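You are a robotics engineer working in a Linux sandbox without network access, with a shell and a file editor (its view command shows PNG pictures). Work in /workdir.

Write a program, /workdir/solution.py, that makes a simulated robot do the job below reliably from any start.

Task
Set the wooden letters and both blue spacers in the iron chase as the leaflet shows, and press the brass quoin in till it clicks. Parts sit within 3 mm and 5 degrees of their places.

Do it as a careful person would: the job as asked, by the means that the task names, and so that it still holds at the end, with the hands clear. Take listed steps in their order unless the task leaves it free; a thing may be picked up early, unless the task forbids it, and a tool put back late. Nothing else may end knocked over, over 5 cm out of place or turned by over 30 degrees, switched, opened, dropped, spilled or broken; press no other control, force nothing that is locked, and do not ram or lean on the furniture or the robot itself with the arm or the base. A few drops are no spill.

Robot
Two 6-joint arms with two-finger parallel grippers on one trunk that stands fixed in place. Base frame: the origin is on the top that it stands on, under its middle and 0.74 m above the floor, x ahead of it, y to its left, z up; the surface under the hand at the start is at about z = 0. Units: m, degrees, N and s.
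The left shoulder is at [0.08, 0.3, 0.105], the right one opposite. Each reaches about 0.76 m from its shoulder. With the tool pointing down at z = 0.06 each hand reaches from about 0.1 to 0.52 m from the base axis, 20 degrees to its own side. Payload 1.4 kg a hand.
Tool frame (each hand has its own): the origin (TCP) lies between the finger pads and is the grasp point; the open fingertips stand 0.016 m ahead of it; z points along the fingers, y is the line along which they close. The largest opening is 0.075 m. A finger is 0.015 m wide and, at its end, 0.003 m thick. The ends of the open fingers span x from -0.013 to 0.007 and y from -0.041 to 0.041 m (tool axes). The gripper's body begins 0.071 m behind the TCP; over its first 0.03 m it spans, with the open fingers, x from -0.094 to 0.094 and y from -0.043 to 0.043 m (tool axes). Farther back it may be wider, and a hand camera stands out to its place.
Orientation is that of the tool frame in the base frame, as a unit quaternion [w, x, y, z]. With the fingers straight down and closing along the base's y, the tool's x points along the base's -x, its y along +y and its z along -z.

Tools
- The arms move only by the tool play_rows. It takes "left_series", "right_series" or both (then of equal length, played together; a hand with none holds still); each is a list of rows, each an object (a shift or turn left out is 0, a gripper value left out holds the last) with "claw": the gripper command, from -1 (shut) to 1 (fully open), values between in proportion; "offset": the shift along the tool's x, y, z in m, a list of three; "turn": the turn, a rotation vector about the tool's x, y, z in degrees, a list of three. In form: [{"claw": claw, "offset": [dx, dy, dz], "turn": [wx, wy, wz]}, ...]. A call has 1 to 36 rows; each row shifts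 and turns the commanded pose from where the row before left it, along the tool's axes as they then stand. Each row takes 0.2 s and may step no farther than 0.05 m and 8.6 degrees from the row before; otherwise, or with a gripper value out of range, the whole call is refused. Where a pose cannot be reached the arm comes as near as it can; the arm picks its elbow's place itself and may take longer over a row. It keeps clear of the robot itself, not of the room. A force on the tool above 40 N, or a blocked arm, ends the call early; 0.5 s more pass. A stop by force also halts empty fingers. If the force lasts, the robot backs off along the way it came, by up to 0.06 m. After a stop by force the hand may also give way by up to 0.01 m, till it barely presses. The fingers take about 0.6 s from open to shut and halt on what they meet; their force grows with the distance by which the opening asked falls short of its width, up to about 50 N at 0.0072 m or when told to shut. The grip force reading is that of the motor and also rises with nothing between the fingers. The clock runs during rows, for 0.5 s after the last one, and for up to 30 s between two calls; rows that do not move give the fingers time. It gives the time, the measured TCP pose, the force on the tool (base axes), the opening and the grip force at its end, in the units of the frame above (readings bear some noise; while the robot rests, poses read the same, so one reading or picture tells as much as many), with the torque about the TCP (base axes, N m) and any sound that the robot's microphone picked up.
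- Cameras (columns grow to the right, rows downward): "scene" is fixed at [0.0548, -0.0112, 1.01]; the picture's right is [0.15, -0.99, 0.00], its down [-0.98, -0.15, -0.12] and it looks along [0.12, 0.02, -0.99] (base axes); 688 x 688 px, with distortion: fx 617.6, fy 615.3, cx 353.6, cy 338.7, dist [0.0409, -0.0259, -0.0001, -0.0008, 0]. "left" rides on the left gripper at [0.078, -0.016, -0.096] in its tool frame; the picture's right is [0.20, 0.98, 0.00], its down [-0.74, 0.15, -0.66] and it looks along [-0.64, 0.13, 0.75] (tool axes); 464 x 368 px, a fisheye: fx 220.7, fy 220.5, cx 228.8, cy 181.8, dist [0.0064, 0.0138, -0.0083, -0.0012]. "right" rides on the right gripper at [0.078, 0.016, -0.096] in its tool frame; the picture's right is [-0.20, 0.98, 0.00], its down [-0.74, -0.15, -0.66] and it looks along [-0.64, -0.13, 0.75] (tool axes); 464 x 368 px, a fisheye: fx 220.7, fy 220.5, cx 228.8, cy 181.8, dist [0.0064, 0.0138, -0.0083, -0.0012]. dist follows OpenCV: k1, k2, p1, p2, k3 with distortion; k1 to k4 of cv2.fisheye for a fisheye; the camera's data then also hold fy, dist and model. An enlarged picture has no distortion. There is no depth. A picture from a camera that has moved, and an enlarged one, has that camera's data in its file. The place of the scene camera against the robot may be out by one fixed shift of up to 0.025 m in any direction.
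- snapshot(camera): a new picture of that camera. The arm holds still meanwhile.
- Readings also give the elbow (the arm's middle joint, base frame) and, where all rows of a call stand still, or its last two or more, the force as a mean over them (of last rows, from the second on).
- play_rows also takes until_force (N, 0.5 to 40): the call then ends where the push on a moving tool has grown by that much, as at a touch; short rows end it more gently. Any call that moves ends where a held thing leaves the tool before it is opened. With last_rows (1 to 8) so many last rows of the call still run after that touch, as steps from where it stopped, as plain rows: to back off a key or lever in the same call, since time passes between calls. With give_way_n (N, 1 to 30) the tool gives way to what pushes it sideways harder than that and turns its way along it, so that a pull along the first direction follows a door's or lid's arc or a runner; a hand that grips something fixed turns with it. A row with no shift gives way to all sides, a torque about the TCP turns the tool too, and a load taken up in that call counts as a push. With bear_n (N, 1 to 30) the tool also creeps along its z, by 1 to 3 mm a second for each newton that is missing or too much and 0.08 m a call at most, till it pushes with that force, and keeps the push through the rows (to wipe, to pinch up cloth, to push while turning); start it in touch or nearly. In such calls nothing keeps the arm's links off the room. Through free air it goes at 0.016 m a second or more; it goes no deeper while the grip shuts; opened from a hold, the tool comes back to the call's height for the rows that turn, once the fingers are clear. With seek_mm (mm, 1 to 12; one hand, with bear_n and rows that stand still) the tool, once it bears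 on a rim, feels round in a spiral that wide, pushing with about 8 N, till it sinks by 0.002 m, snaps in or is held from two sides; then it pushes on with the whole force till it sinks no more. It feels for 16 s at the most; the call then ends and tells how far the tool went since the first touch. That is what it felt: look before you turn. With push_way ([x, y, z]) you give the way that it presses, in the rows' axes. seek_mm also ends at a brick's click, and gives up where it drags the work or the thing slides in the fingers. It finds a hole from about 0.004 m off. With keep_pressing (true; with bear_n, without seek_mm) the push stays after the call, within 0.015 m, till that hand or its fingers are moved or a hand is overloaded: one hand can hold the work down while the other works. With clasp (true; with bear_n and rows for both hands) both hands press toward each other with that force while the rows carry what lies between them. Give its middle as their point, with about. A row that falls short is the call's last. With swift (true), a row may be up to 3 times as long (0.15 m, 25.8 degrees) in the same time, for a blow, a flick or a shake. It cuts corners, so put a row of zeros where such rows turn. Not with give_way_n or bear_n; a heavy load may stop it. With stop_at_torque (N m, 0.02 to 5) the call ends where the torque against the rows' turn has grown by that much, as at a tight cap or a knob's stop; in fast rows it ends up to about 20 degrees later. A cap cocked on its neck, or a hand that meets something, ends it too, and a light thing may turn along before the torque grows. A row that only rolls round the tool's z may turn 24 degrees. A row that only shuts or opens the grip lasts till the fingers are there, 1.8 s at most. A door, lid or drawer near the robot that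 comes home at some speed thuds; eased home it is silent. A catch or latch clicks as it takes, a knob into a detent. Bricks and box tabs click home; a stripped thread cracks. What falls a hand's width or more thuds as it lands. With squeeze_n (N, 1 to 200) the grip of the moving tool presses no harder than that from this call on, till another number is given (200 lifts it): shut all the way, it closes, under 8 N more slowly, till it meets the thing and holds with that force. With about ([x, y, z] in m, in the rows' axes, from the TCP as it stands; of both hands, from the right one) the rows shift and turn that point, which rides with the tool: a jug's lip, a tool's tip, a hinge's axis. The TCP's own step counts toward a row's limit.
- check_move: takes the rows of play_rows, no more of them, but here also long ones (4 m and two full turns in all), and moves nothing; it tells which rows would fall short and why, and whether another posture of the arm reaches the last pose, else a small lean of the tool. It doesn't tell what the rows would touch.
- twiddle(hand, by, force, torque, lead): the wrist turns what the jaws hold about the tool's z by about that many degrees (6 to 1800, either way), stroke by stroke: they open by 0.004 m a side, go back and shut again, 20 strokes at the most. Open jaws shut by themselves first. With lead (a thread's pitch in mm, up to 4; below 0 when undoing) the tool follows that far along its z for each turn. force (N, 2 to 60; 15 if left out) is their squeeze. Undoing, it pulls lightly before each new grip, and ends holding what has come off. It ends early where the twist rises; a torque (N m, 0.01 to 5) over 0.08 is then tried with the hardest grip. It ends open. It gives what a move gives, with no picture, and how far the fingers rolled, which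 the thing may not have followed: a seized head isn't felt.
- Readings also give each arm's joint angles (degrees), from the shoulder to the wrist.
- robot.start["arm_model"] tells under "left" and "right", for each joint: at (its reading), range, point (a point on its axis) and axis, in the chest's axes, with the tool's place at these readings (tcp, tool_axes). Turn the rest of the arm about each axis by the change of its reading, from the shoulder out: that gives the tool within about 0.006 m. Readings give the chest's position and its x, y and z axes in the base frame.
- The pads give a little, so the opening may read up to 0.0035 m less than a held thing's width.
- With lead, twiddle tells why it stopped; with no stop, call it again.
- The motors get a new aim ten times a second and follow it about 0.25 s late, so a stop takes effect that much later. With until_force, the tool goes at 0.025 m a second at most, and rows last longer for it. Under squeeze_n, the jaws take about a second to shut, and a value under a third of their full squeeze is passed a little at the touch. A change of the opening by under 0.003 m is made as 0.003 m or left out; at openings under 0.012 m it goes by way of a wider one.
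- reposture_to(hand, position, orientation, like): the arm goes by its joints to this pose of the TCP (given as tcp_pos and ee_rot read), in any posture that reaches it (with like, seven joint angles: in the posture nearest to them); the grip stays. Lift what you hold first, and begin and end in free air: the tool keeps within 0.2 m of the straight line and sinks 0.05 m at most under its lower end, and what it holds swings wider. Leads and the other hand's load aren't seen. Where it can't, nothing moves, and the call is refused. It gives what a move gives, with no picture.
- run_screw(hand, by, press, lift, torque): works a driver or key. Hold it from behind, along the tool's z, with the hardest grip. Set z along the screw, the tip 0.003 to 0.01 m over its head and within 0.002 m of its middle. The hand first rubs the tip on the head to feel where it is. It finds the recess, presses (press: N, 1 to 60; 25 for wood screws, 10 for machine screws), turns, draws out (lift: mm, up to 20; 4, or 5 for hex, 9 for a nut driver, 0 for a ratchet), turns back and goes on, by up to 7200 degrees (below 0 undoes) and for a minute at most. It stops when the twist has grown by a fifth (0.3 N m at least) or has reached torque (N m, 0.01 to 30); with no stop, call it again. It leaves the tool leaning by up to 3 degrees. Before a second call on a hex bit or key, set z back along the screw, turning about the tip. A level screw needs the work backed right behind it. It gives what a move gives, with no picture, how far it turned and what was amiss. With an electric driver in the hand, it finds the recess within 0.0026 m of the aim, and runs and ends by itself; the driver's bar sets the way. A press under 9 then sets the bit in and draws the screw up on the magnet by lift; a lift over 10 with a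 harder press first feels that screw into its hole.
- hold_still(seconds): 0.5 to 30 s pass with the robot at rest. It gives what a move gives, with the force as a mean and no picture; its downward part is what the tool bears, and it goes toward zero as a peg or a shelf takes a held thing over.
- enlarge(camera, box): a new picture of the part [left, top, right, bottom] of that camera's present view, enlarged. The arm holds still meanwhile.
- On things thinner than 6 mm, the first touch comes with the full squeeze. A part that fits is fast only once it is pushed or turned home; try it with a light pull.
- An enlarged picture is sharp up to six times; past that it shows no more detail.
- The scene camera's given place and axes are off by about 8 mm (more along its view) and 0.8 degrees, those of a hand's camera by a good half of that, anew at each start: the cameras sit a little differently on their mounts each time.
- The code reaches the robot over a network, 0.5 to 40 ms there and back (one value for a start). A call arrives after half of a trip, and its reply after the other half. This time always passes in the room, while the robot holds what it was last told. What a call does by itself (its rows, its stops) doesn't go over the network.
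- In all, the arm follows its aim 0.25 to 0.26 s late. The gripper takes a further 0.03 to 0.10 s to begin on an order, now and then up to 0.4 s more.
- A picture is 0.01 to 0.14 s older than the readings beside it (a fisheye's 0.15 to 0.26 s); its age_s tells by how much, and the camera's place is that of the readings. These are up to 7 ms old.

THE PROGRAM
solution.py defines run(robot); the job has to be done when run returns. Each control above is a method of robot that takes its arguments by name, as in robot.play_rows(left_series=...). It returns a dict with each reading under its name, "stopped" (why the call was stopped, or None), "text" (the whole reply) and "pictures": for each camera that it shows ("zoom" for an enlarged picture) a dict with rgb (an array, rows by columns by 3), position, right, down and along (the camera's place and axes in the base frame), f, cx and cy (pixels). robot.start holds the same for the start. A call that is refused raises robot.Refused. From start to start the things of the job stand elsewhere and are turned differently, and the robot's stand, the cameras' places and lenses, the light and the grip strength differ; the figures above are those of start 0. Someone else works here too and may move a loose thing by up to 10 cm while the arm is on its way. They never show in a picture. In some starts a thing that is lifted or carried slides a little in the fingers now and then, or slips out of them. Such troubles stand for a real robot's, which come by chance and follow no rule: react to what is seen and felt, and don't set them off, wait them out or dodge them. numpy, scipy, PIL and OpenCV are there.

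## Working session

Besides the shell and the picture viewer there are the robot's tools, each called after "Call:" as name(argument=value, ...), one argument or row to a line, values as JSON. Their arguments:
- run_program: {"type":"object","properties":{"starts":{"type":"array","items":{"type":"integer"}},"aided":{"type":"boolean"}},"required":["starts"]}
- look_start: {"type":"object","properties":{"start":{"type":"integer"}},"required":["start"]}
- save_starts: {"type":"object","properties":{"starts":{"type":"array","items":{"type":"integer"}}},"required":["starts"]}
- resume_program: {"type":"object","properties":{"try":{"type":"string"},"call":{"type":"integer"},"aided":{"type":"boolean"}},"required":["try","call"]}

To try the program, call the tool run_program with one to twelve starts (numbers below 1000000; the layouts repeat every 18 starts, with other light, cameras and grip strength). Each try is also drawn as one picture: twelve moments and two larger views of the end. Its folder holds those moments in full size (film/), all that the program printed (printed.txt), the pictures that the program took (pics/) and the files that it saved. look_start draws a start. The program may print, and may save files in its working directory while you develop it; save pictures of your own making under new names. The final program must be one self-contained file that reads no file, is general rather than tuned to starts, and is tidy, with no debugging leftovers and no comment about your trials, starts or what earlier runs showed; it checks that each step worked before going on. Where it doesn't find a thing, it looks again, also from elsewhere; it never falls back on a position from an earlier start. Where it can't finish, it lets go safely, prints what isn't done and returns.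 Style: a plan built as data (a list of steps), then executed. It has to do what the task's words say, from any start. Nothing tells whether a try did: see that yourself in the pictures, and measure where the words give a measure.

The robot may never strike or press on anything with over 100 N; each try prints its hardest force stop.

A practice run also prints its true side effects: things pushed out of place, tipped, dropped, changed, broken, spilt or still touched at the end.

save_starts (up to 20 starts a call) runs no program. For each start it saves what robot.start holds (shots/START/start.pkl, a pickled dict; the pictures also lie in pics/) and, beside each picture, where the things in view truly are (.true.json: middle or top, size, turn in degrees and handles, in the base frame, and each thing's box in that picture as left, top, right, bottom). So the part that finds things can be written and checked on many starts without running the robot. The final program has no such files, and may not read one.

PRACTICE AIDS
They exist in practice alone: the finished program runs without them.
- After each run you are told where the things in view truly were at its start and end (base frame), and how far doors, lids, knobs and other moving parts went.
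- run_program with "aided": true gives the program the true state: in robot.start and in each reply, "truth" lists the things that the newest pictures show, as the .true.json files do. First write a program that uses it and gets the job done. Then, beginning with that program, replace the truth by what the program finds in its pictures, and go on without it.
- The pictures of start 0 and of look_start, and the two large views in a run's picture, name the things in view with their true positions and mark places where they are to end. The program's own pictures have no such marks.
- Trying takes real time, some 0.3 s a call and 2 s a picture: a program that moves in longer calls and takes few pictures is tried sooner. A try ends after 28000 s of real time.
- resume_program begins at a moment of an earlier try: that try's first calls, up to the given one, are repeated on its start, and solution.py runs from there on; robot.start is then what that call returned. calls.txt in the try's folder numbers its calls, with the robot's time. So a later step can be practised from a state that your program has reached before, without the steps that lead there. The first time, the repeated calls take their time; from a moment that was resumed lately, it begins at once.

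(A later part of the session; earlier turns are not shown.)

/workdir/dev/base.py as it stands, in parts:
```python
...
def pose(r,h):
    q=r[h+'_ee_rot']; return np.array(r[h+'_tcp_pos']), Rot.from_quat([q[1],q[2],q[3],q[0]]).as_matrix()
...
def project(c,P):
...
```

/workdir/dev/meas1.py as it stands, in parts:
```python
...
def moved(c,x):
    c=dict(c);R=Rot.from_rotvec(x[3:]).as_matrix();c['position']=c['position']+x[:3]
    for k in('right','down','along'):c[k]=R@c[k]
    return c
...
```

Call:
run_program(
  starts=[3],
)

```text
start 3: the program ran to its end; ended at 23 s after 38 calls; force stops 0; side effects: none; picture: runs/008_start3/film.png
truly, at the start (base frame, m): blue spacer middle [0.374, -0.016, 0.01], turned -39.0 degrees; letter e block middle [0.335, -0.129, 0.012], turned 128.0 degrees; letter l block middle [0.189, 0.058, 0.012], turned -175.0 degrees; letter i block middle [0.295, -0.221, 0.012], turned 140.0 degrees; letter g block middle [0.423, 0.251, 0.012], turned 158.0 degrees; letter a block middle [0.391, 0.113, 0.012], turned 110.0 degrees; letter r block middle [0.202, -0.234, 0.012], turned 135.0 degrees; letter f block middle [0.332, 0.175, 0.012], turned -27.0 degrees; blue spacer middle [0.332, -0.295, 0.01], turned 170.0 degrees; spring quoin middle [0.206, -0.104, 0.01], turned 74.0 degrees; paper fence middle [0.427, 0.36, 0.008], turned -90.0 degrees; thumb nut middle [0.342, 0.355, 0.008], turned -90.0 degrees; bearing block middle [0.348, 0.42, 0.018], turned -88.0 degrees; bearing cap middle [0.442, 0.42, 0.008], turned -93.0 degrees; thumb nut middle [0.257, 0.355, 0.008], turned -90.0 degrees; bearing block middle [0.256, 0.42, 0.018], turned -92.0 degrees
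truly, at the end (base frame, m): blue spacer middle [0.374, -0.016, 0.01], turned -39.0 degrees; letter l block middle [0.189, 0.058, 0.012], turned -175.0 degrees; letter g block middle [0.423, 0.251, 0.012], turned 158.0 degrees; letter a block middle [0.391, 0.113, 0.012], turned 110.0 degrees; letter r block middle [0.202, -0.234, 0.012], turned 135.0 degrees; letter f block middle [0.332, 0.175, 0.012], turned -27.0 degrees; blue spacer middle [0.332, -0.295, 0.01], turned 170.0 degrees; spring quoin middle [0.206, -0.104, 0.01], turned 74.0 degrees; paper fence middle [0.427, 0.36, 0.008], turned -90.0 degrees; thumb nut middle [0.342, 0.355, 0.008], turned -90.0 degrees; bearing block middle [0.348, 0.42, 0.018], turned -88.0 degrees; bearing cap middle [0.442, 0.42, 0.008], turned -93.0 degrees; thumb nut middle [0.257, 0.355, 0.008], turned -90.0 degrees; bearing block middle [0.256, 0.42, 0.018], turned -92.0 degrees; bearing block middle [0.348, 0.48, 0.018], turned -88.0 degrees; bearing cap middle [0.442, 0.48, 0.008], turned -93.0 degrees
rep 1.0 [-2.8  1.1  1. ] [21.6 13.7 90.3 77.3 89.6 -6.9] [-0.02  0.75 -0.99  1.53 -0.4   1.48] [2.0, 1.1, 0.9] None
t_force: [2.0, 1.1, 0.9]
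right_moment: [0.0, -0.01, -0.05]
right_width: 0.075
right_grip_force: 0.1
right_joint angles: [21.6, 13.7, 0.0, 90.3, 77.3, 89.6, -6.9]
right_elbow: [0.137, -0.27, 0.3609]
chest position: [-0.0, -0.0001, 0.105]
chest axes: [[1.0, 0.0, 0.0], [0.0, 1.0, 0.0], [0.0, 0.0, 1.0]]
zero 2.1 [-0.9  1.7 -0.9] [21.7 13.7 90.7 76.4 89.6 -7.9] [ 0.08  0.75 -0.59  0.63 -0.4   0.48] [1.3, 1.4, 0.2] None
zero 3.2 [-0.9  1.7 -0.9] [21.7 13.7 90.7 76.4 89.6 -7.9] [ 0.08  0.75 -0.59  0.63 -0.4   0.48] [1.1, 1.2, 1.5] None
same 3.9 [-0.9  1.7 -0.9] [21.7 13.7 90.7 76.4 89.6 -7.9] [ 0.08  0.75 -0.59  0.63 -0.4   0.48] [1.4, 0.1, 0.4] None
down20 4.7 [-3.2  0.6  2.6] [21.7 13.7 94.6 73.  89.7 -7.9] [ 0.08  0.54 -0.99  1.73 -0.3   0.48] [1.9, 1.3, 1.9] None
down40 5.5 [-2.9  0.7  4.8] [21.7 13.7 98.4 68.6 89.7 -8. ] [ 0.08 -0.   -1.09  1.78 -0.3   0.38] [0.9, 0.8, 1.5] None
up20 6.2 [-0.3  1.8 -7.1] [21.7 13.7 96.6 70.  89.7 -8. ] [ 0.08  0.54  1.01 -1.27 -0.3   0.38] [-1.2, 0.4, -1.7] None
mid 7.3 [-0.8 -9.   3.9] [ 29.6 -20.4 102.5  51.7  68.6 -18.2] [-0.36 -0.16 -1.69  2.77  2.35  1.35] [0.7, -0.3, 2.4] None
refused -90 it found no way there; nothing moved
refused -45 it found no way there; nothing moved
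level 9.3 [  3.4  -1.7 -12.6] [ 51.7  -6.9 128.5 -41.5  67.2 -12.6] [-0.32 -0.76 -1.07  6.72  0.35 -0.75] [0.6, -0.2, 2.1] None
level 10.4 [  2.3  -2.4 -13.2] [ 46.9  -3.1 128.3 -48.3  62.8  29.5] [ 0.39 -0.79  1.39  1.79  1.27 -5.25] [-1.9, -2.0, -1.1] None
level 11.4 [  0.1  -0.2 -13.1] [ 44.    2.8 128.3 -54.3  59.7  75.4] [ 0.25 -0.89  1.14  2.47  0.82 -5.21] [-2.0, -0.7, -0.6] None
level 14.2 [  4.5   6.1 -11.2] [ 57.5   1.5 136.2 -60.4  71.5 -98.8] [-0.44  1.31 -0.93  1.17 -1.08  4.63] [1.8, 1.9, -0.9] None
level 15.2 [-0.3 -0.5 -3.1] [ 57.2  -4.6 135.  -54.9  71.6 -63.5] [ 0.24  0.72  1.12 -2.01 -0.03 -5.32] [-0.3, -0.7, -1.1] None
level 16.2 [ 5.1  0.1 -9.6] [ 52.3  -5.1 130.9 -50.2  67.8 -17.1] [ 0.28  1.04  1.33 -1.98  0.95 -5.25] [-1.3, 0.2, -1.6] None
level 17.2 [ 2.4 -2.7 -8.3] [ 46.7  -3.  128.3 -49.6  62.6  29.5] [ 0.19 -0.69  1.39  0.49  1.07 -5.24] [-2.6, -2.1, -0.7] None
level 18.3 [ -0.3   0.2 -11.2] [ 44.1   2.8 128.2 -54.8  59.9  75.4] [ 0.35 -0.89  1.04  1.97  1.02 -5.21] [-1.7, -1.3, -0.8] None
```

```bash
cd /workdir; python3 - <<'E'
import sys; sys.path.insert(0,'dev')
from meas1 import *
log=pickle.load(open('runs/008_start3/log.pkl','rb'));cal=pickle.load(open('dev/cal.pkl','rb'))['006_start3']
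fs=[r for t,r in log if t=='finger'];out=[]
for k in (0,2,3,5,6,7):
    z=fs[k];c=moved(z['pictures']['zoom'],cal);p,R=pose(z['r'],'right');v=p-c['position'];v/=np.linalg.norm(v)
    a=R[:,2];b=np.cross(a,v);res=0.0002
    gx,gy=np.meshgrid(np.arange(-310,310)*res,-np.arange(-160,440)*res)
    P=p+gx[...,None]*b+gy[...,None]*a
    uv=project(c,P.reshape(-1,3)).reshape(600,620,2).astype(np.float32)
    im=cv2.remap(c['rgb'],uv[...,0],uv[...,1],cv2.INTER_CUBIC);im=(255*(im/255.)**0.6).astype(np.uint8)
    for t in range(10,620,50):im[:8,t]=0;
    for t in range(10,600,50):im[t,:8]=0
    cv2.drawMarker(im,(310,160),(255,0,0),0,12,1);print(k,R.T@b,z['r']['right_width']);out.append(im)
cv2.imwrite('pics/a.png',np.vstack([np.hstack(out[:3]),np.hstack(out[3:])])[...,::-1])
E
```

```text
0 [0.02 1.   0.  ] 0.075
2 [ 1.    0.08 -0.  ] 0.075
3 [-1.    0.08 -0.  ] 0.036
5 [-0.09  1.    0.  ] 0.036
6 [0.64 0.76 0.  ] 0.036
7 [1.   0.08 0.  ] 0.036
```

View /workdir/pics/a.png

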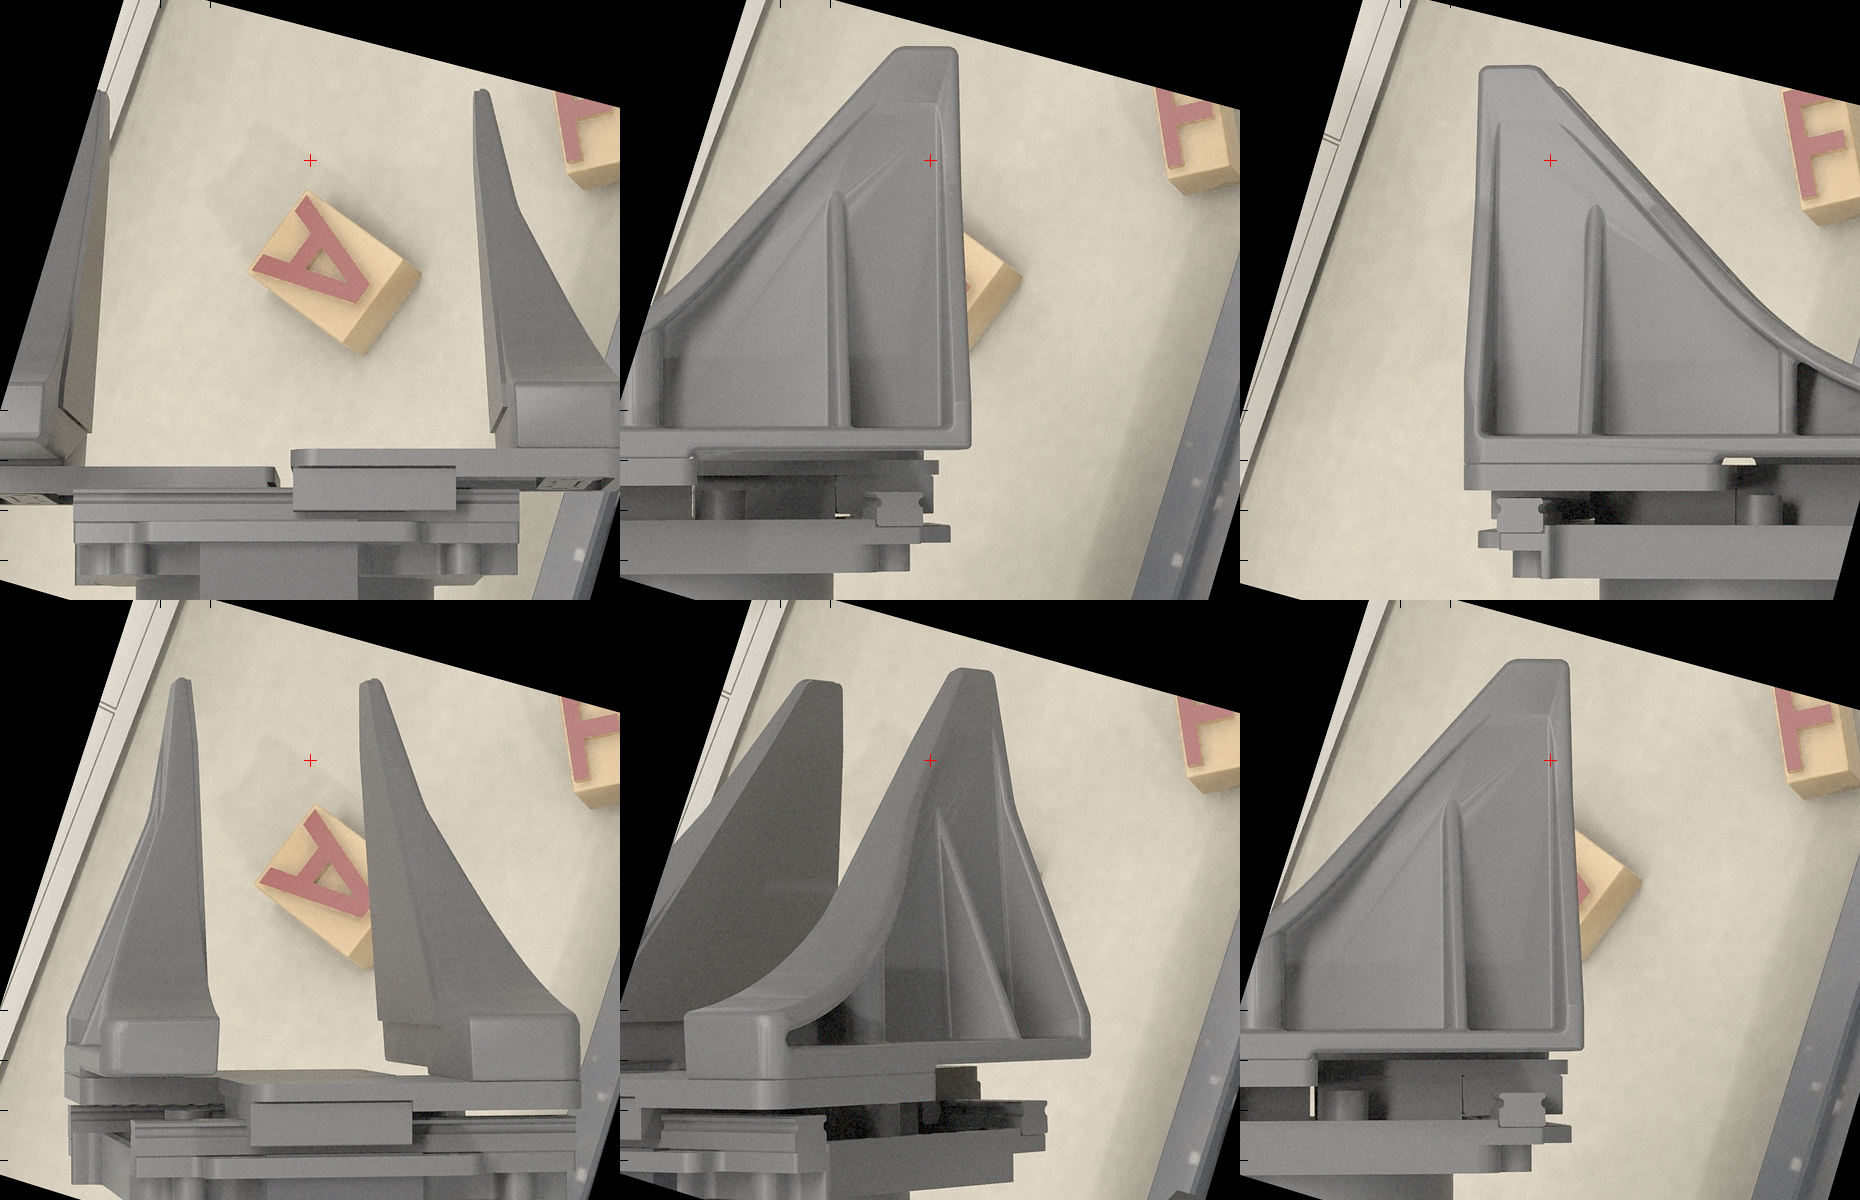

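```bash
mkdir -p /workdir/src; cd /workdir; cat > src/a_geometry.py <<'E'
"""Sets FRAGILE in the iron chase, as the leaflet shows, and locks it with the quoin."""
from dataclasses import dataclass

import cv2
import numpy as np
from scipy.spatial.transform import Rotation

MM = 0.001
DEG = np.pi / 180


# ------------------------------------------------------------------ poses

def pose(position=(0, 0, 0), turn=(0, 0, 0)):
    """A 4 x 4 pose from a position and a rotation vector or matrix."""
    turn = np.asarray(turn, float)
    T = np.eye(4)
    T[:3, :3] = turn if turn.ndim == 2 else cv2.Rodrigues(turn)[0]
    T[:3, 3] = position
    return T


def flat(x, y, yaw, z=0.0):
    return pose((x, y, z), (0, 0, yaw))


def nudge(v):
    """The pose of six numbers: a shift, then a rotation vector."""
    return pose(v[:3], v[3:6])


def inv(T):
    return pose(-T[:3, :3].T @ T[:3, 3], T[:3, :3].T)


def apply(T, points):
    return np.asarray(points, float) @ T[:3, :3].T + T[:3, 3]


def rotvec(R):
    return Rotation.from_matrix(R[:3, :3]).as_rotvec()


def gap(A, B):
    """Shift and turn from pose A to pose B, along the axes they are given in."""
    return np.r_[B[:3, 3] - A[:3, 3], rotvec(B[:3, :3] @ A[:3, :3].T)]


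def yaw_of(T):
    return np.arctan2(T[1, 0] - T[0, 1], T[0, 0] + T[1, 1])


def raised(T, height):
    return pose((0, 0, height)) @ T


def wrap(angle):
    return (angle + np.pi) % (2 * np.pi) - np.pi


def spread(*sigmas):
    return np.diag(np.square(np.hstack(sigmas)))


norm = np.linalg.norm

E
cat > src/b_shapes.py <<'E'

# ------------------------------------------------------------------ what the things look like

LIGHT, RED, WARM = range(3)                  # the colour cues that edges are sought in
LENGTH, BODY, RELIEF = 36 * MM, 20 * MM, 3 * MM
CHASE_HALF = np.array([121.0, 30.3]) * MM    # outside, half length and half width
WELL_HALF = np.array([109.0, 18.3]) * MM     # inside
FLOOR, RIM = 4 * MM, 14 * MM
TIP = 16 * MM                                # fingertips ahead of the TCP

# Outlines of the mirrored letters in mm, x and y in turn; a second list is a hole.
GLYPHS = {
    "E": [[-8.3, 15.4, -8.3, 10.5, 4.4, 10.5, 4.4, 2.7, -7.4, 2.7, -7.4, -2.3, 4.4, -2.3,
           4.4, -10.5, -9.1, -10.5, -9.1, -15.4, 9.1, -15.4, 9.1, 15.4]],
    "L": [[8.1, 15.4, 3.5, 15.4, 3.5, -10.5, -8.1, -10.5, -8.1, -15.4, 8.1, -15.4]],
    "I": [[-3.4, 15.4, -3.4, -15.4, 3.4, -15.4, 3.4, 15.4]],
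    "G": [[-2.3, 15.4, -5.0, 14.8, -8.2, 13.0, -10.1, 10.7, -11.3, 7.8, -6.9, 6.1, -4.7, 9.2,
           -2.2, 10.4, 1.0, 10.5, 3.9, 9.1, 5.9, 6.3, 6.7, 3.5, 6.9, -1.9, 6.1, -5.7, 4.4, -8.6,
           2.0, -10.2, -1.6, -10.6, -4.3, -10.0, -7.2, -8.1, -7.2, -3.8, -1.5, -3.8, -1.5, 0.7,
           -11.9, 0.7, -11.9, -10.2, -10.1, -12.1, -6.3, -14.3, -2.8, -15.3, 1.3, -15.4,
           3.8, -14.9, 7.4, -12.9, 9.8, -9.8, 10.9, -7.3, 11.7, -3.4, 11.9, 0.3, 11.3, 6.1,
           9.1, 10.9, 7.0, 13.1, 4.4, 14.6, 1.0, 15.4]],
    "A": [[-3.1, 15.4, -12.8, -15.4, -7.5, -15.4, -5.1, -7.6, 5.1, -7.6, 7.5, -15.4,
           12.8, -15.4, 3.1, 15.4], [0.0, 10.2, 3.7, -2.6, -3.7, -2.6]],
    "R": [[-5.7, 14.5, -8.7, 11.8, -9.7, 9.1, -10.0, 6.2, -9.6, 3.1, -7.4, -0.9, -4.8, -2.6,
           -11.0, -15.4, -5.5, -15.4, -0.1, -3.7, 5.9, -3.7, 5.9, -15.4, 10.7, -15.4, 10.7, 15.4,
           -2.8, 15.4], [-4.2, 9.1, -1.4, 10.5, 5.8, 10.5, 5.8, 1.3, -1.5, 1.3, -3.4, 2.0,
                         -4.7, 3.7, -5.0, 6.5]],
    "F": [[-7.4, 15.4, -7.4, 10.5, 3.1, 10.5, 3.1, 0.9, -7.1, 0.9, -7.1, -4.1, 3.1, -4.1,
           3.1, -15.4, 7.4, -15.4, 7.4, 15.4]],
}
WIDTHS = {"spacer": 22, "E": 22, "L": 20, "I": 12, "G": 27, "A": 29, "R": 25, "F": 18, "quoin": 20}


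class Edges:
    """Points on edges. Each row: place, step along the edge, the normals of its two faces,
    the way out of the shape, a cue and that cue's contrast (inside less outside)."""

    def __init__(self, rows):
        self.rows = np.asarray(rows, float).reshape(-1, 17)
        self.at, self.step, self.face_a, self.face_b, self.out = np.split(self.rows[:, :15], 5, 1)
        self.cue, self.contrast = self.rows[:, 15].astype(int), self.rows[:, 16]

    def __len__(self):
        return len(self.rows)

    def __getitem__(self, which):
        return Edges(self.rows[which])

    def moved(self, T):
        rows = self.rows.copy()
        rows[:, :15] = (rows[:, :15].reshape(-1, 3) @ T[:3, :3].T).reshape(-1, 15)
        rows[:, :3] += T[:3, 3]
        return Edges(rows)


def joined(edge_sets):
    return Edges(np.vstack([np.empty((0, 17))] + [e.rows for e in edge_sets]))


def line_edges(a, b, face_a, face_b, out, look, pitch):
    count = max(1, round(norm(b - a) / pitch))
    step = (b - a) / count
    return Edges([np.r_[a + (i + 0.5) * step, step, face_a, face_b, out, look] for i in range(count)])


def painted_edges(outline, z, look, pitch=1.5 * MM):
    """A level outline that runs anticlockwise round the paint."""
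    corners = np.c_[outline, np.full(len(outline), z)]
    up = np.array([0.0, 0.0, 1.0])
    return joined(line_edges(a, b, up, up, np.cross(b - a, up) / norm(b - a), look, pitch)
                  for a, b in zip(corners, np.roll(corners, -1, 0)))


def box_edges(low, high, look, pitch=2 * MM):
    ends, axes, sets = np.array([low, high], float), np.eye(3), []
    for k in range(3):
        i, j = (k + 1) % 3, (k + 2) % 3
        for side_i, side_j in np.ndindex(2, 2):
            a, b = ends.copy()
            a[[i, j]] = b[[i, j]] = ends[side_i, i], ends[side_j, j]
            face_a, face_b = axes[i] * (2 * side_i - 1), axes[j] * (2 * side_j - 1)
            sets.append(line_edges(a, b, face_a, face_b, face_a + face_b, look, pitch))
    return joined(sets)


def box_solid(low, high):
    """A convex solid is a list of planes (outward normal, distance)."""
    return np.c_[np.vstack([np.eye(3), -np.eye(3)]), np.r_[high, -np.asarray(low)]]


def solid_moved(solid, T, grown=0.0):
    normals = solid[:, :3] @ T[:3, :3].T
    return np.c_[normals, solid[:, 3] + normals @ T[:3, 3] + grown]


def rectangle(half_x, half_y):
    return np.array([[-1, -1], [1, -1], [1, 1], [-1, 1]]) * [half_x, half_y]


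@dataclass
class Shape:
    edges: Edges
    solids: list


def part_shape(kind):
    """A part's frame stands in the middle of its foot; y points to the top of the letter."""
    half = WIDTHS[kind] * MM / 2
    low, high = (-half, -LENGTH / 2, 0), (half, LENGTH / 2, BODY)
    look = {"spacer": (WARM, -0.5), "quoin": (WARM, 0.4)}.get(kind, (WARM, 0.2))
    sets = [box_edges(low, high, look)]
    if kind == "quoin":
        sets.append(painted_edges(rectangle(0.75 * MM, 14 * MM), BODY, (LIGHT, -0.4)))
    for outline in GLYPHS.get(kind, []):
        sets.append(painted_edges(np.reshape(outline, (-1, 2)) * MM, BODY + RELIEF, (RED, 0.3)))
    return Shape(joined(sets), [box_solid(low, high)])


def chase_shape():
    """The chase's frame stands in its middle; x runs from the first spacer to the quoin."""
    (a, b), (c, d), iron = CHASE_HALF, WELL_HALF, (LIGHT, -0.4)
    sets = [box_edges((-a, -b, 0), (a, b, RIM), iron, 3 * MM)]
    solids = [box_solid((-a, -b, 0), (a, b, FLOOR))]
    circle = np.linspace(0, 2 * np.pi, 12, endpoint=False)
    for T in np.eye(4), flat(0, 0, np.pi):
        lug = (a - 5 * MM, -LUG[1], 0), (a + LUG[0], LUG[1], LUG[2])
        bolt = np.c_[np.cos(circle), np.sin(circle)] * LUG[4] + [a + LUG[3], 0]
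        sets += [box_edges(*lug, iron).moved(T), painted_edges(bolt, LUG[5], (LIGHT, 0.4)).moved(T)]
        solids += [solid_moved(box_solid(*box), T)
                   for box in (lug, ((-a, d, 0), (a, b, RIM)), ((c, -b, 0), (a, b, RIM)))]
    return Shape(joined(sets), solids)


LUG = np.array([20, 12, 6, 10, 4.3, 8.5]) * MM
SHAPES = {kind: part_shape(kind) for kind in WIDTHS} | {"chase": chase_shape()}


def finger_solids(opening):
    """Both fingers, in the tool frame."""
    planes = np.array([[0, -1, 0, 0], [0, 0, 1, 0], [1, 0, 0.03, 7 * MM],
                       [-1, 0, 0.85, 5 * MM], [0, 1, 0.36, 3 * MM]])
    planes /= norm(planes[:, :3], axis=1, keepdims=True)
    return [solid_moved(planes * [1, side, 1, 1], pose((0, side * opening / 2, TIP))) for side in (1, -1)]

E
cat > src/c_vision.py <<'E'

# ------------------------------------------------------------------ fitting shapes to pictures

def sample(image, uv):
    """The image's values at pixel positions of any shape (..., 2)."""
    points = uv.reshape(-1, 2).astype(np.float32)
    padded = np.zeros((-(-len(points) // 1024) * 1024, 2), np.float32)
    padded[:len(points)] = points
    values = cv2.remap(image, padded.reshape(-1, 1024, 2), None, cv2.INTER_LINEAR,
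                       borderMode=cv2.BORDER_REPLICATE)
    return values.reshape(len(padded), -1)[:len(points)].reshape(*uv.shape[:-1], -1)


class View:
    """One picture, with its lens and its colour cues."""

    def __init__(self, picture):
        self.picture = picture
        self.rgb = np.ascontiguousarray(picture["rgb"])
        self.size = np.array(self.rgb.shape[1::-1])
        self.f = np.array([picture["f"], picture.get("fy", picture["f"])])
        self.centre = np.array([picture["cx"], picture["cy"]])
        axes = np.column_stack([picture[axis] for axis in ("right", "down", "along")])
        self.given = pose(picture["position"], Rotation.from_matrix(axes).as_matrix())
        logs = np.log(cv2.GaussianBlur(self.rgb.astype(np.float32), (0, 0), 0.7) + 12)
        self.cues = logs @ np.float32([[1 / 3, 1, 1], [1 / 3, -1.6, 0], [1 / 3, 0.6, -1]])
        self.slopes = {}

    def project(self, points):
        """Pixels of points in the camera's frame."""
        xy, z = points[:, :2], np.maximum(points[:, 2:], 1e-4)
        model, k = self.picture.get("model"), self.picture.get("dist")
        if model == "fisheye":
            r = np.maximum(norm(xy, axis=1, keepdims=True), 1e-9)
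            angle = np.arctan2(r, z)
            xy = xy / r * angle * np.polyval([*k[::-1], 1], angle ** 2)
        elif model:
            xy = cv2.projectPoints(np.c_[xy, z], np.zeros(3), np.zeros(3), np.eye(3), np.array(k))[0][:, 0]
        else:
            xy = xy / z
        return xy * self.f + self.centre

    def covers(self, points, margin=4):
        uv = self.project(points)
        return (((uv > margin) & (uv < self.size - 1 - margin)).all(1)
                & (points[:, 2] > 0.5 * norm(points, axis=1)))

    def slope(self, blur):
        """Steps in each cue across columns and rows, as seen under a blur."""
        if blur not in self.slopes:
            soft = cv2.GaussianBlur(self.cues, (0, 0), blur)
            self.slopes[blur] = [np.dstack(np.gradient(soft[..., cue])[::-1]) * np.float32(2.5 * blur + 1)
                                 for cue in range(3)]
        return self.slopes[blur]


def hidden(points, eye, solids):
    """Which of the points have one of the solids between them and the eye."""
    blocked = np.zeros(len(points), bool)
    for solid in solids:
        rate = (points - eye) @ solid[:, :3].T
        t = (solid[:, 3] - solid[:, :3] @ eye) / np.where(np.abs(rate) < 1e-12, 1e-12, rate)
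        enter = np.where(rate < 0, t, 0).max(1)
        blocked |= enter < np.where(rate < 0, 1, t).min(1, initial=1)
    return blocked


def in_sight(view, edges, camera, solids):
    """Which edge points are paint or silhouette that the camera can see."""
    eye = camera[:3, 3]
    ray = eye - edges.at
    ray /= norm(ray, axis=1, keepdims=True)
    a, b = (edges.face_a * ray).sum(1), (edges.face_b * ray).sum(1)
    painted = (edges.face_a == edges.face_b).all(1)
    seen = np.where(painted, a > 0.25, a * b < 0) & view.covers(apply(inv(camera), edges.at))
    beside = edges.at[seen] + edges.out[seen] * 0.7 * MM + ray[seen] * MM
    seen[seen] = ~hidden(beside, eye, solids)
    return seen


@dataclass
class Fit:
    x: np.ndarray           # the numbers that were sought
    cov: np.ndarray
    match: np.ndarray       # for each edge point, how well it lies on an edge of the picture
    weight: np.ndarray

    def quality(self, which=slice(None)):
        return (self.match[which] @ self.weight[which]) / max(self.weight[which].sum(), 1e-6)


def linearised(view, edges, place, x):
    """Pixels of the edge points, their outward normals, weights and change with each number."""
    T = place(x)
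    uv = view.project(apply(T, edges.at))
    along = view.project(apply(T, edges.at + edges.step)) - uv
    length = np.maximum(norm(along, axis=1), 1e-6)
    normal = along[:, ::-1] * [1, -1] / length[:, None]
    outward = view.project(apply(T, edges.at + edges.out * 1e-4)) - uv
    normal *= np.sign((normal * outward).sum(1))[:, None]
    change = np.stack([(view.project(apply(place(x + d), edges.at)) - uv) / 1e-5
                       for d in np.eye(len(x)) * 1e-5], 2)
    return uv, normal, np.minimum(length / 3, 1), change


def search(view, edges, place, cov, count=1500):
    """Finds the edges from far off: ever tighter random guesses on an ever sharper picture."""
    rng = np.random.default_rng(0)
    edges = edges[rng.permutation(len(edges))[:220]]
    x, scatter, information = np.zeros(len(cov)), cov * 1.5, np.linalg.inv(cov)
    for _ in range(9):
        uv, normal, weight, change = linearised(view, edges, place, x)
        across = np.einsum("nu,nuk->nk", normal, change)
        doubt = np.sqrt(np.einsum("nk,kl,nl->n", across, scatter, across).mean())
        if doubt < 1.2:
            break
        slope = view.slope(int(np.clip(2 ** round(np.log2(doubt / 3)), 1, 8)))
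        steps = rng.multivariate_normal(x * 0, scatter, count, check_valid="ignore")
        steps[0] = 0
        score = np.zeros(count)
        for cue in np.unique(edges.cue):
            k = edges.cue == cue
            found = sample(slope[cue], uv[k] + np.moveaxis(change[k] @ steps.T, 2, 0))
            step = -(found * normal[k]).sum(2) / edges.contrast[k]
            score += np.clip(step, -0.2, 1) @ weight[k] / weight.sum()
        guesses = x + steps
        score -= 0.004 * np.einsum("gk,kl,gl->g", guesses, information, guesses)
        best = guesses[np.argsort(-score)[:count // 50]]
        x = best[0]
        scatter = (best - x).T @ (best - x) / len(best) * 0.7 + 0.03 * scatter
    return x


def fit(view, edges, place, cov, x=None):
    """Fits the numbers x, whose prior is (0, cov), so that the edges lie on those of the picture.
    place(x) takes the edges into the camera's frame."""
    if len(edges) < 8:
        return Fit(np.zeros(len(cov)), cov, np.zeros(len(edges)), np.zeros(len(edges)))
    x = search(view, edges, place, cov) if x is None else np.array(x, float)
    prior, each = np.linalg.inv(cov), np.arange(len(edges))
    for reach in 6, 4, 3, 2, 1.5, 1.5:
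        uv, normal, weight, change = linearised(view, edges, place, x)
        offsets = np.arange(-2 * reach - 2, 2 * reach + 2.5) / 2
        profile = sample(view.cues, uv[:, None] + normal[:, None] * offsets[:, None])[each, :, edges.cue]
        step = (profile[:, :-4] - profile[:, 4:]) * 1.5 / edges.contrast[:, None]
        offsets = offsets[2:-2]
        peak = (step[:, 1:-1] >= step[:, :-2]) & (step[:, 1:-1] > step[:, 2:])
        appeal = peak * np.clip(step[:, 1:-1], 0, 2) * np.exp(-(offsets[1:-1] / reach) ** 2)
        k = appeal.argmax(1) + 1
        before, top, after = step[each, k - 1], step[each, k], step[each, k + 1]
        found = offsets[k] + np.clip(0.25 * (after - before) / np.maximum(2 * top - before - after, 1e-6), -1, 1)
        strength = np.clip((top - 0.25) / 0.5, 0, 1) * (appeal.max(1) > 0)
        across = np.einsum("nu,nuk->nk", normal, change)
        dx = x * 0
        for _ in range(4):
            match = strength / (1 + ((found - across @ dx) / (0.5 * reach)) ** 2) ** 2
            weighted = across.T * (match * weight)
            information = weighted @ across + prior
            dx = np.linalg.solve(information, weighted @ found - prior @ x)
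        x = x + dx
    return Fit(x, np.linalg.inv(information), strength * (np.abs(found - across @ dx) < 1.0), weight)

E
cat > dev/lib.py <<'E'
import glob,pickle,time,sys
for f in sorted(glob.glob('/workdir/src/[a-y]_*.py')): exec(compile(open(f).read(),f,'exec'))
np.set_printoptions(precision=2,suppress=True,linewidth=170)
def draw(view,edges,T,match=None,scale=2,im=None):
    if im is None: im=cv2.resize(view.rgb,None,fx=scale,fy=scale,interpolation=cv2.INTER_CUBIC)
    if len(edges)==0: return im
    uv=(view.project(apply(T,edges.at))+0.5)*scale-0.5
    for i,p in enumerate(uv):
        col=(0,255,255) if match is None else (0,255,0) if match[i]>0.5 else (255,0,255)
        if np.abs(p).max()<1e4: cv2.circle(im,(int(p[0]*8),int(p[1]*8)),8,col,-1,cv2.LINE_AA,3)
    return im
def sheet(ims,cols,name='pics/a.png',size=None):
    if size: ims=[cv2.resize(i,size,interpolation=cv2.INTER_AREA) for i in ims]
    ims=list(ims)+[ims[0]*0]*(-len(ims)%cols)
    cv2.imwrite(name,np.vstack([np.hstack(ims[i:i+cols]) for i in range(0,len(ims),cols)])[...,::-1])
def kind_of(name): return 'spacer' if 'spacer' in name else 'quoin' if 'quoin' in name else name[7].upper() if 'letter' in name else None
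def rpose(r,h):
    q=r[h+'_ee_rot']; return pose(r[h+'_tcp_pos'],Rotation.from_quat([*q[1:],q[0]]).as_matrix())
E
cat > dev/t1.py <<'E'
exec(open('dev/lib.py').read())
cal=pickle.load(open('dev/cal.pkl','rb'));data=[];ims=[]
for run in('006_start0','006_start3'):
    log=pickle.load(open(f'runs/{run}/log.pkl','rb'));things=[];c=cal[run]
    def scam(v): return pose(v.given[:3,3]+c[:3],pose(turn=c[3:])[:3,:3]@v.given[:3,:3])
    for t,r in log:
        if t[0]=='block' or t=='chase':
            v=View(r['pictures']['zoom']);C=scam(v)
            if t=='chase':k='chase';T=flat(0.275,0.029,-90*DEG)
            else:k=kind_of(t[1]['name']);T=flat(*t[1]['centre'][:2],t[1]['yaw']*DEG)
            S=SHAPES[k];e=S.edges[in_sight(v,S.edges,inv(T)@C,S.solids)]
            t0=time.time();F=fit(v,e,lambda x:inv(C)@T@flat(*x),spread(3*MM,3*MM,2*DEG))
            print(k,F.x*[1000,1000,57.3],round(F.quality(),2),len(e),round(time.time()-t0,2));things.append((k,T@flat(*F.x)))
            data.append((run,'scene',v.picture,C,things,None))
        if t=='move':last=r
        if t in('snap','hzoom'):
            h=last['hand'];v=View(list(r['pictures'].values())[0]);tool=rpose(last,h)
            if t=='snap':C=v.given;x=None
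            for it in range(2):
                solids=[solid_moved(s,T) for k,T in things for s in SHAPES[k].solids]+[solid_moved(s,C@inv(v.given)@tool,6*MM) for s in finger_solids(0.075)]
                E=joined(SHAPES[k].edges.moved(T) for k,T in things);E=E[norm(E.at-C[:3,3],axis=1)<0.33];e=E[in_sight(v,E,C,solids)]
                t0=time.time();F=fit(v,e,lambda x:inv(C@nudge(x)),spread([8*MM]*3,[3*DEG]*3),None if it==0 and t=='snap' else np.zeros(6))
                if t=='snap' or it==1:C=C@nudge(F.x)
            g=gap(v.given,C)
            print(t,h,g[:3]*1000,g[3:]/DEG,round(F.quality(),2),len(e),np.sqrt(np.diag(F.cov))*np.r_[[1000]*3,[57.3]*3])
            data.append((run,t,v.picture,C,things,last))
            if t=='snap':ims.append(draw(v,e,inv(C),F.match,1))
pickle.dump(data,open('dev/data.pkl','wb'))
sheet(ims[::4][:12],4)
E
time python3 dev/t1.py | grep -v hzoom
```

```text
spacer [-0.23  0.47  0.17] 0.5 78 0.04
E [ 0.3   0.28 -0.41] 0.83 175 0.04
L [ 0.03  0.21 -0.02] 0.85 139 0.04
I [-0.27  0.02  0.07] 0.85 120 0.03
G [ 0.17 -0.04 -0.01] 0.94 190 0.04
A [-0.22  0.39  0.03] 0.86 180 0.04
R [-0.22  0.16 -0.21] 0.88 187 0.04
F [-0.14 -0.1  -0.27] 0.89 149 0.04
spacer [-0.19 -0.57 -1.17] 0.52 78 0.03
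quoin [0.56 0.12 0.62] 0.65 116 0.03
chase [-3.04 -0.44  0.02] 0.32 301 0.05
snap left [ 4.3  -0.82  1.32] [ 1.13 -0.69 -2.18] 0.6 968 [0.51 0.38 0.2  0.12 0.11 0.06]
snap left [-0.35 -3.99  1.99] [ 2.23 -1.91 -1.72] 0.58 601 [0.37 0.3  0.17 0.12 0.11 0.06]
snap left [ 0.17 -2.04 -2.31] [ 1.63 -2.57 -1.94] 0.68 500 [0.3  0.26 0.16 0.12 0.1  0.08]
snap left [ 0.95 -4.08 -4.72] [ 2.04 -2.94 -2.11] 0.6 345 [0.39 0.71 0.45 0.25 0.15 0.13]
snap left [-1.19 -3.33 -3.46] [ 1.57 -2.48 -2.26] 0.73 397 [0.25 0.24 0.15 0.11 0.09 0.07]
snap left [-1.98 -2.61 -8.22] [ 1.5  -2.35 -2.56] 0.57 526 [0.88 0.59 0.59 0.2  0.26 0.12]
snap left [-0.44  3.59 -4.64] [ 1.15 -1.05 -3.  ] 0.47 635 [0.36 0.31 0.16 0.1  0.09 0.06]
snap left [-6.75  8.79 -2.98] [ 0.17 -1.3  -3.01] 0.49 625 [0.45 0.48 0.24 0.21 0.11 0.07]
snap left [-2.58 -8.59  1.26] [ 4.18 -2.84 -1.05] 0.65 474 [0.79 0.95 0.26 0.26 0.24 0.23]
snap left [ 1.39 -3.3  -2.82] [ 1.27 -0.77 -2.27] 0.57 710 [0.39 0.3  0.15 0.11 0.12 0.07]
snap left [ -7.71 -11.76   4.28] [ 3.24 -3.04 -2.11] 0.57 760 [0.43 0.66 0.37 0.22 0.12 0.08]
snap left [6.16 1.46 1.3 ] [ 1.25  0.39 -2.91] 0.5 503 [0.37 0.77 0.33 0.3  0.09 0.08]
snap left [ 1.87 -4.16  1.94] [ 1.21 -0.98 -2.86] 0.68 442 [0.92 0.57 0.25 0.19 0.28 0.2 ]
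snap right [-4.52  1.42  3.85] [0.08 1.33 1.33] 0.78 485 [0.67 0.57 0.31 0.15 0.15 0.07]
snap right [-2.69  0.44  6.73] [-1.73  2.58  0.54] 0.68 559 [0.37 0.71 0.32 0.19 0.12 0.11]
snap right [-2.77 -7.07 -1.46] [-0.35  0.64  1.89] 0.59 448 [0.31 0.84 0.33 0.22 0.12 0.16]
snap right [-3.79 -1.76  1.9 ] [-2.11  0.82  0.66] 0.52 425 [0.49 0.5  0.33 0.19 0.16 0.08]
snap right [-4.32 -1.84  3.35] [-1.49  1.86  1.35] 0.67 402 [0.32 0.93 0.34 0.27 0.11 0.14]
snap right [4.18 2.91 2.55] [-0.49  2.95  1.29] 0.47 731 [0.48 0.38 0.19 0.16 0.13 0.07]
snap right [-1.21  4.25  3.06] [-0.24  0.46  0.52] 0.6 651 [0.48 0.45 0.2  0.13 0.11 0.05]
snap right [ -0.06 -10.72   3.96] [1.86 0.86 1.68] 0.58 457 [0.89 0.54 0.28 0.2  0.26 0.13]
snap right [0.94 1.09 4.68] [-0.44  1.87  0.75] 0.54 749 [0.32 0.5  0.22 0.18 0.09 0.05]
snap right [-0.66 -6.79 -3.04] [-1.29  2.66  1.67] 0.61 560 [0.46 0.48 0.18 0.14 0.1  0.06]
snap right [-10.13  -0.46   3.19] [-2.28  0.48  1.45] 0.75 607 [0.41 0.64 0.32 0.21 0.1  0.08]
snap right [ 7.21 -2.18  8.08] [0.65 3.3  2.28] 0.6 642 [0.35 0.8  0.29 0.27 0.08 0.06]
snap right [-5.61  1.83  5.42] [0.13 1.83 1.6 ] 0.72 546 [0.61 0.66 0.19 0.2  0.13 0.06]
spacer [-0.47 -0.38 -1.01] 0.43 78 0.06
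E [ 0.49 -0.1  -0.26] 0.61 175 0.05
L [0.03 0.17 0.07] 0.81 139 0.04
I [-0.19  0.12  0.03] 0.94 120 0.04
G [-0.07  0.1   0.13] 0.89 190 0.05
A [ 0.51 -0.1   0.31] 0.91 180 0.04
R [0.19 0.24 0.53] 0.9 187 0.04
F [-0.05 -0.16  0.48] 0.87 149 0.04
spacer [ 0.56 -0.42 -0.23] 0.5 78 0.04
quoin [-0.31  0.29  0.24] 0.69 116 0.04
chase [0.58 0.34 0.56] 0.26 301 0.06
snap left [-7.11 -1.35  1.7 ] [ 1.55 -0.7  -0.16] 0.59 666 [0.56 0.67 0.26 0.19 0.13 0.07]
snap left [3.56 1.64 6.61] [ 2.37  1.61 -0.7 ] 0.69 630 [0.32 0.5  0.18 0.12 0.11 0.12]
snap left [ 3.29  7.21 -0.23] [ 0.88  0.31 -0.67] 0.58 557 [0.47 0.24 0.14 0.09 0.16 0.1 ]
snap left [ 4.15  2.51 -0.64] [ 1.72  0.02 -0.62] 0.59 465 [0.56 0.54 0.32 0.16 0.19 0.13]
snap left [ 1.67  5.66 -0.46] [ 1.22 -0.39 -0.59] 0.53 608 [0.41 0.23 0.15 0.08 0.14 0.09]
snap left [-1.47  1.1  -0.35] [ 0.73  0.32 -1.13] 0.67 741 [0.27 0.34 0.25 0.13 0.08 0.05]
snap left [1.37 1.25 1.03] [ 1.05  1.8  -1.52] 0.57 768 [0.23 0.3  0.16 0.12 0.06 0.04]
snap left [-2.53  4.44 -0.92] [ 0.46  0.79 -1.38] 0.66 551 [0.48 0.33 0.14 0.11 0.13 0.07]
snap left [-2.67  0.72  0.47] [ 1.7  -0.81 -0.24] 0.71 590 [0.43 0.67 0.2  0.23 0.11 0.06]
snap left [ 6.29  6.7  -2.11] [ 0.79  1.18 -1.08] 0.73 526 [0.45 0.55 0.3  0.25 0.15 0.09]
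snap left [-5.3   1.1   0.16] [ 1.71 -1.7  -0.65] 0.66 605 [0.42 0.39 0.33 0.14 0.12 0.08]
snap left [1.61 1.88 3.31] [ 1.22  1.49 -1.51] 0.78 856 [0.28 0.42 0.16 0.16 0.06 0.04]
snap left [3.79 1.59 3.6 ] [ 1.41  1.88 -1.56] 0.69 442 [1.03 1.28 0.34 0.41 0.34 0.27]
snap right [10.51 -4.28  6.07] [-1.98  0.54  2.43] 0.77 591 [0.58 0.53 0.29 0.17 0.17 0.09]
snap right [11.95 -1.32  7.15] [-2.74  0.19  1.91] 0.69 530 [0.71 0.74 0.31 0.35 0.24 0.11]
snap right [ 9.17 -4.99  2.42] [-2.12 -2.22  2.76] 0.61 343 [0.48 0.58 0.2  0.16 0.17 0.15]
snap right [12.84 -2.6   3.53] [-2.42 -0.43  1.1 ] 0.53 440 [0.49 0.4  0.21 0.15 0.15 0.08]
snap right [ 8.3  -9.89 -1.2 ] [ 0.67 -2.38  3.14] 0.58 242 [0.52 0.77 0.37 0.2  0.21 0.2 ]
snap right [11.29 -2.09  3.49] [-2.94  2.02  2.15] 0.58 578 [0.49 0.54 0.18 0.21 0.14 0.09]
snap right [ 3.44 -8.57 -1.05] [-1.91 -0.17  2.49] 0.61 818 [0.44 0.34 0.14 0.13 0.09 0.04]
snap right [-0.46 -7.27 -4.18] [-2.79  0.78  2.91] 0.67 517 [0.38 0.43 0.28 0.19 0.1  0.09]
snap right [11.48 -2.73  5.9 ] [-3.29  0.55  1.96] 0.65 686 [0.42 0.34 0.16 0.11 0.11 0.07]
snap right [12.56  0.98  2.52] [-2.42  0.33  2.48] 0.64 506 [0.43 0.54 0.24 0.19 0.14 0.11]
snap right [10.12  4.14  3.35] [-2.56  0.38  2.62] 0.74 833 [0.39 0.55 0.23 0.21 0.11 0.07]
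snap right [ 4.05 -4.53  4.37] [-2.71 -0.65  2.74] 0.73 477 [0.59 0.72 0.65 0.38 0.17 0.11]
snap right [10.7   2.1   5.98] [-2.27  1.09  2.6 ] 0.8 625 [0.44 0.57 0.22 0.18 0.14 0.11]
real	0m6.450s
user	0m6.143s
sys	0m0.657s
```

View /workdir/pics/a.png

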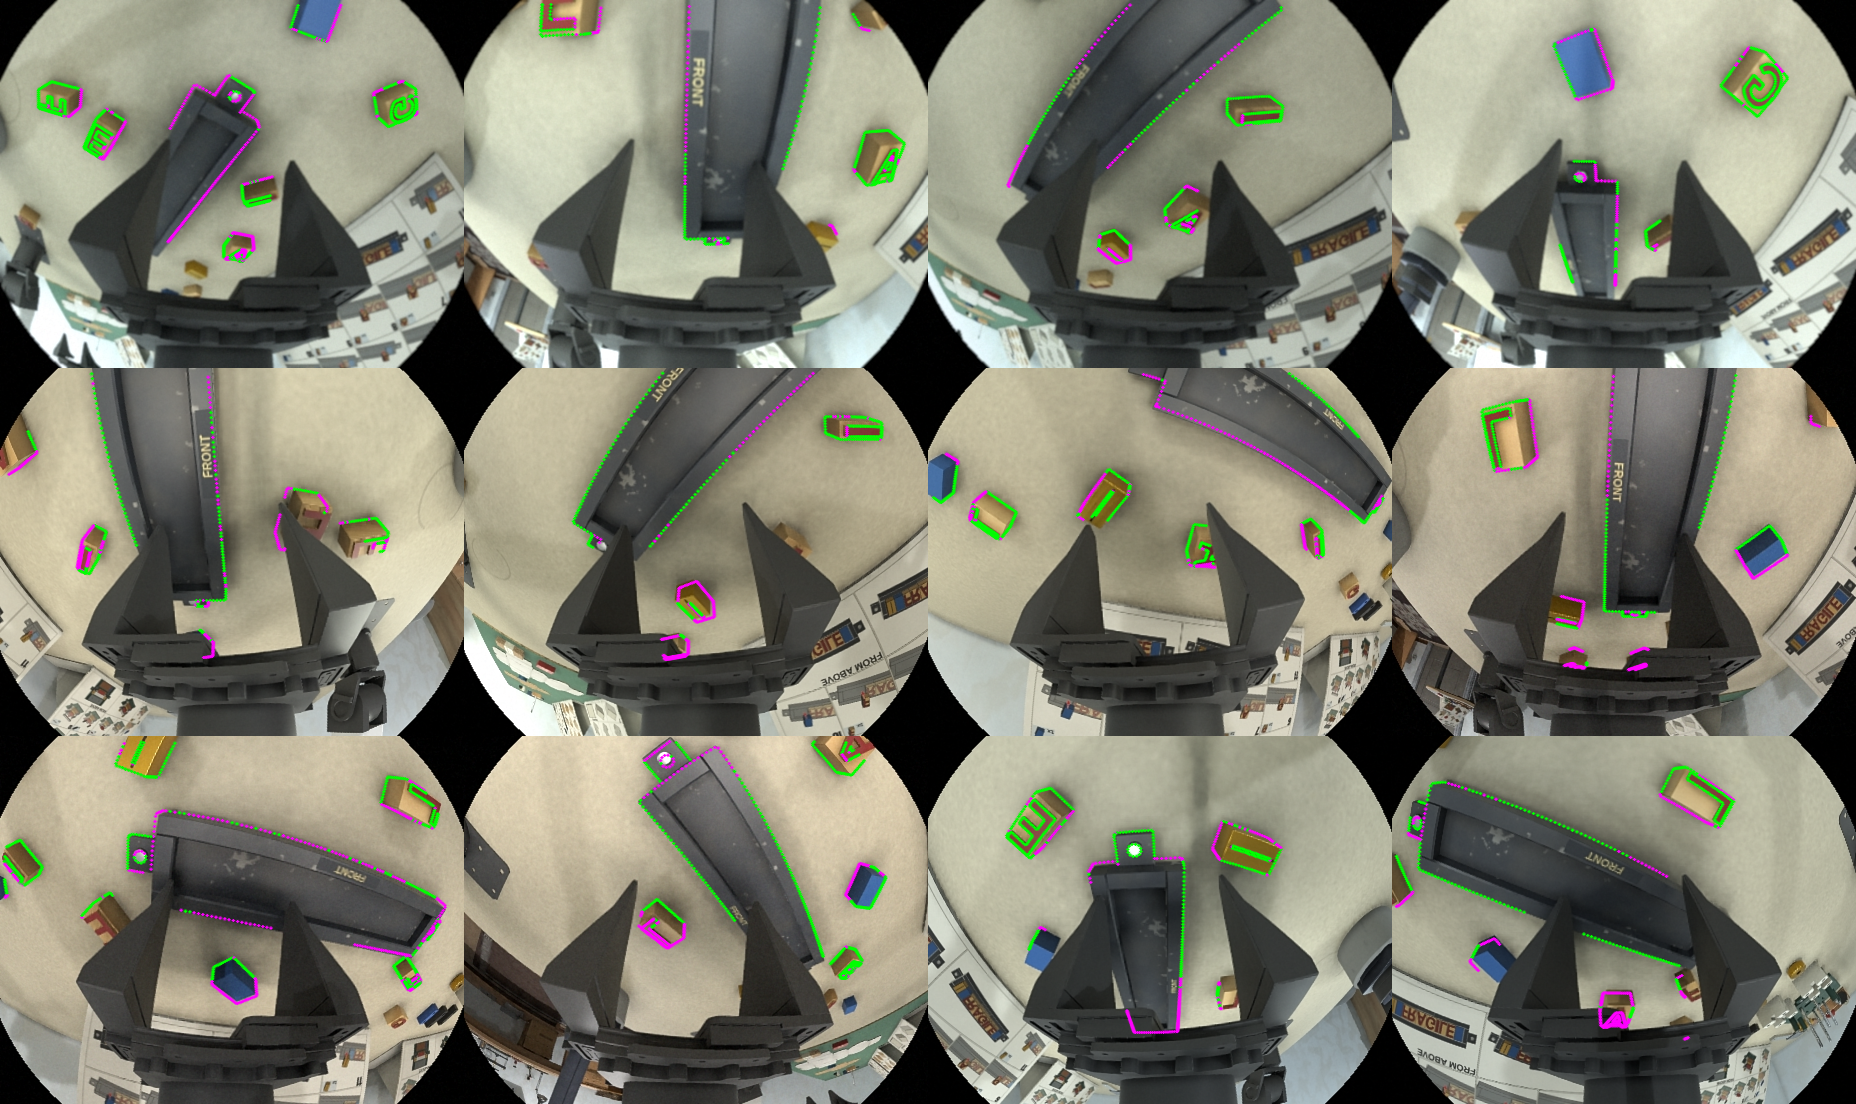

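```bash
cd /workdir; cat > dev/t2.py <<'E'
exec(open('dev/lib.py').read())
data=pickle.load(open('dev/data.pkl','rb'))
ims=[]
for run,t,pic,C,things,last in data:
    if t!='scene':continue
    v=View(pic)
    k,T=min(things,key=lambda o:norm(v.project(apply(inv(C),[o[1][:3,3]]))[0]-344))
    if k in('spacer','quoin','E','L') and len(ims)<10:
        S=SHAPES[k];e=S.edges[in_sight(v,S.edges,inv(T)@C,S.solids)]
        im=draw(v,e,inv(C)@T,None,2);u=v.project(apply(inv(C)@T,[[0,0,0.012]]))[0]*2
        ims.append(cv2.getRectSubPix(im,(460,460),tuple(map(float,u))))
sheet([ims[i] for i in(0,1,3,4,5,6,7,9)],4)
E
python3 dev/t2.py
```

```text
(no output)
```

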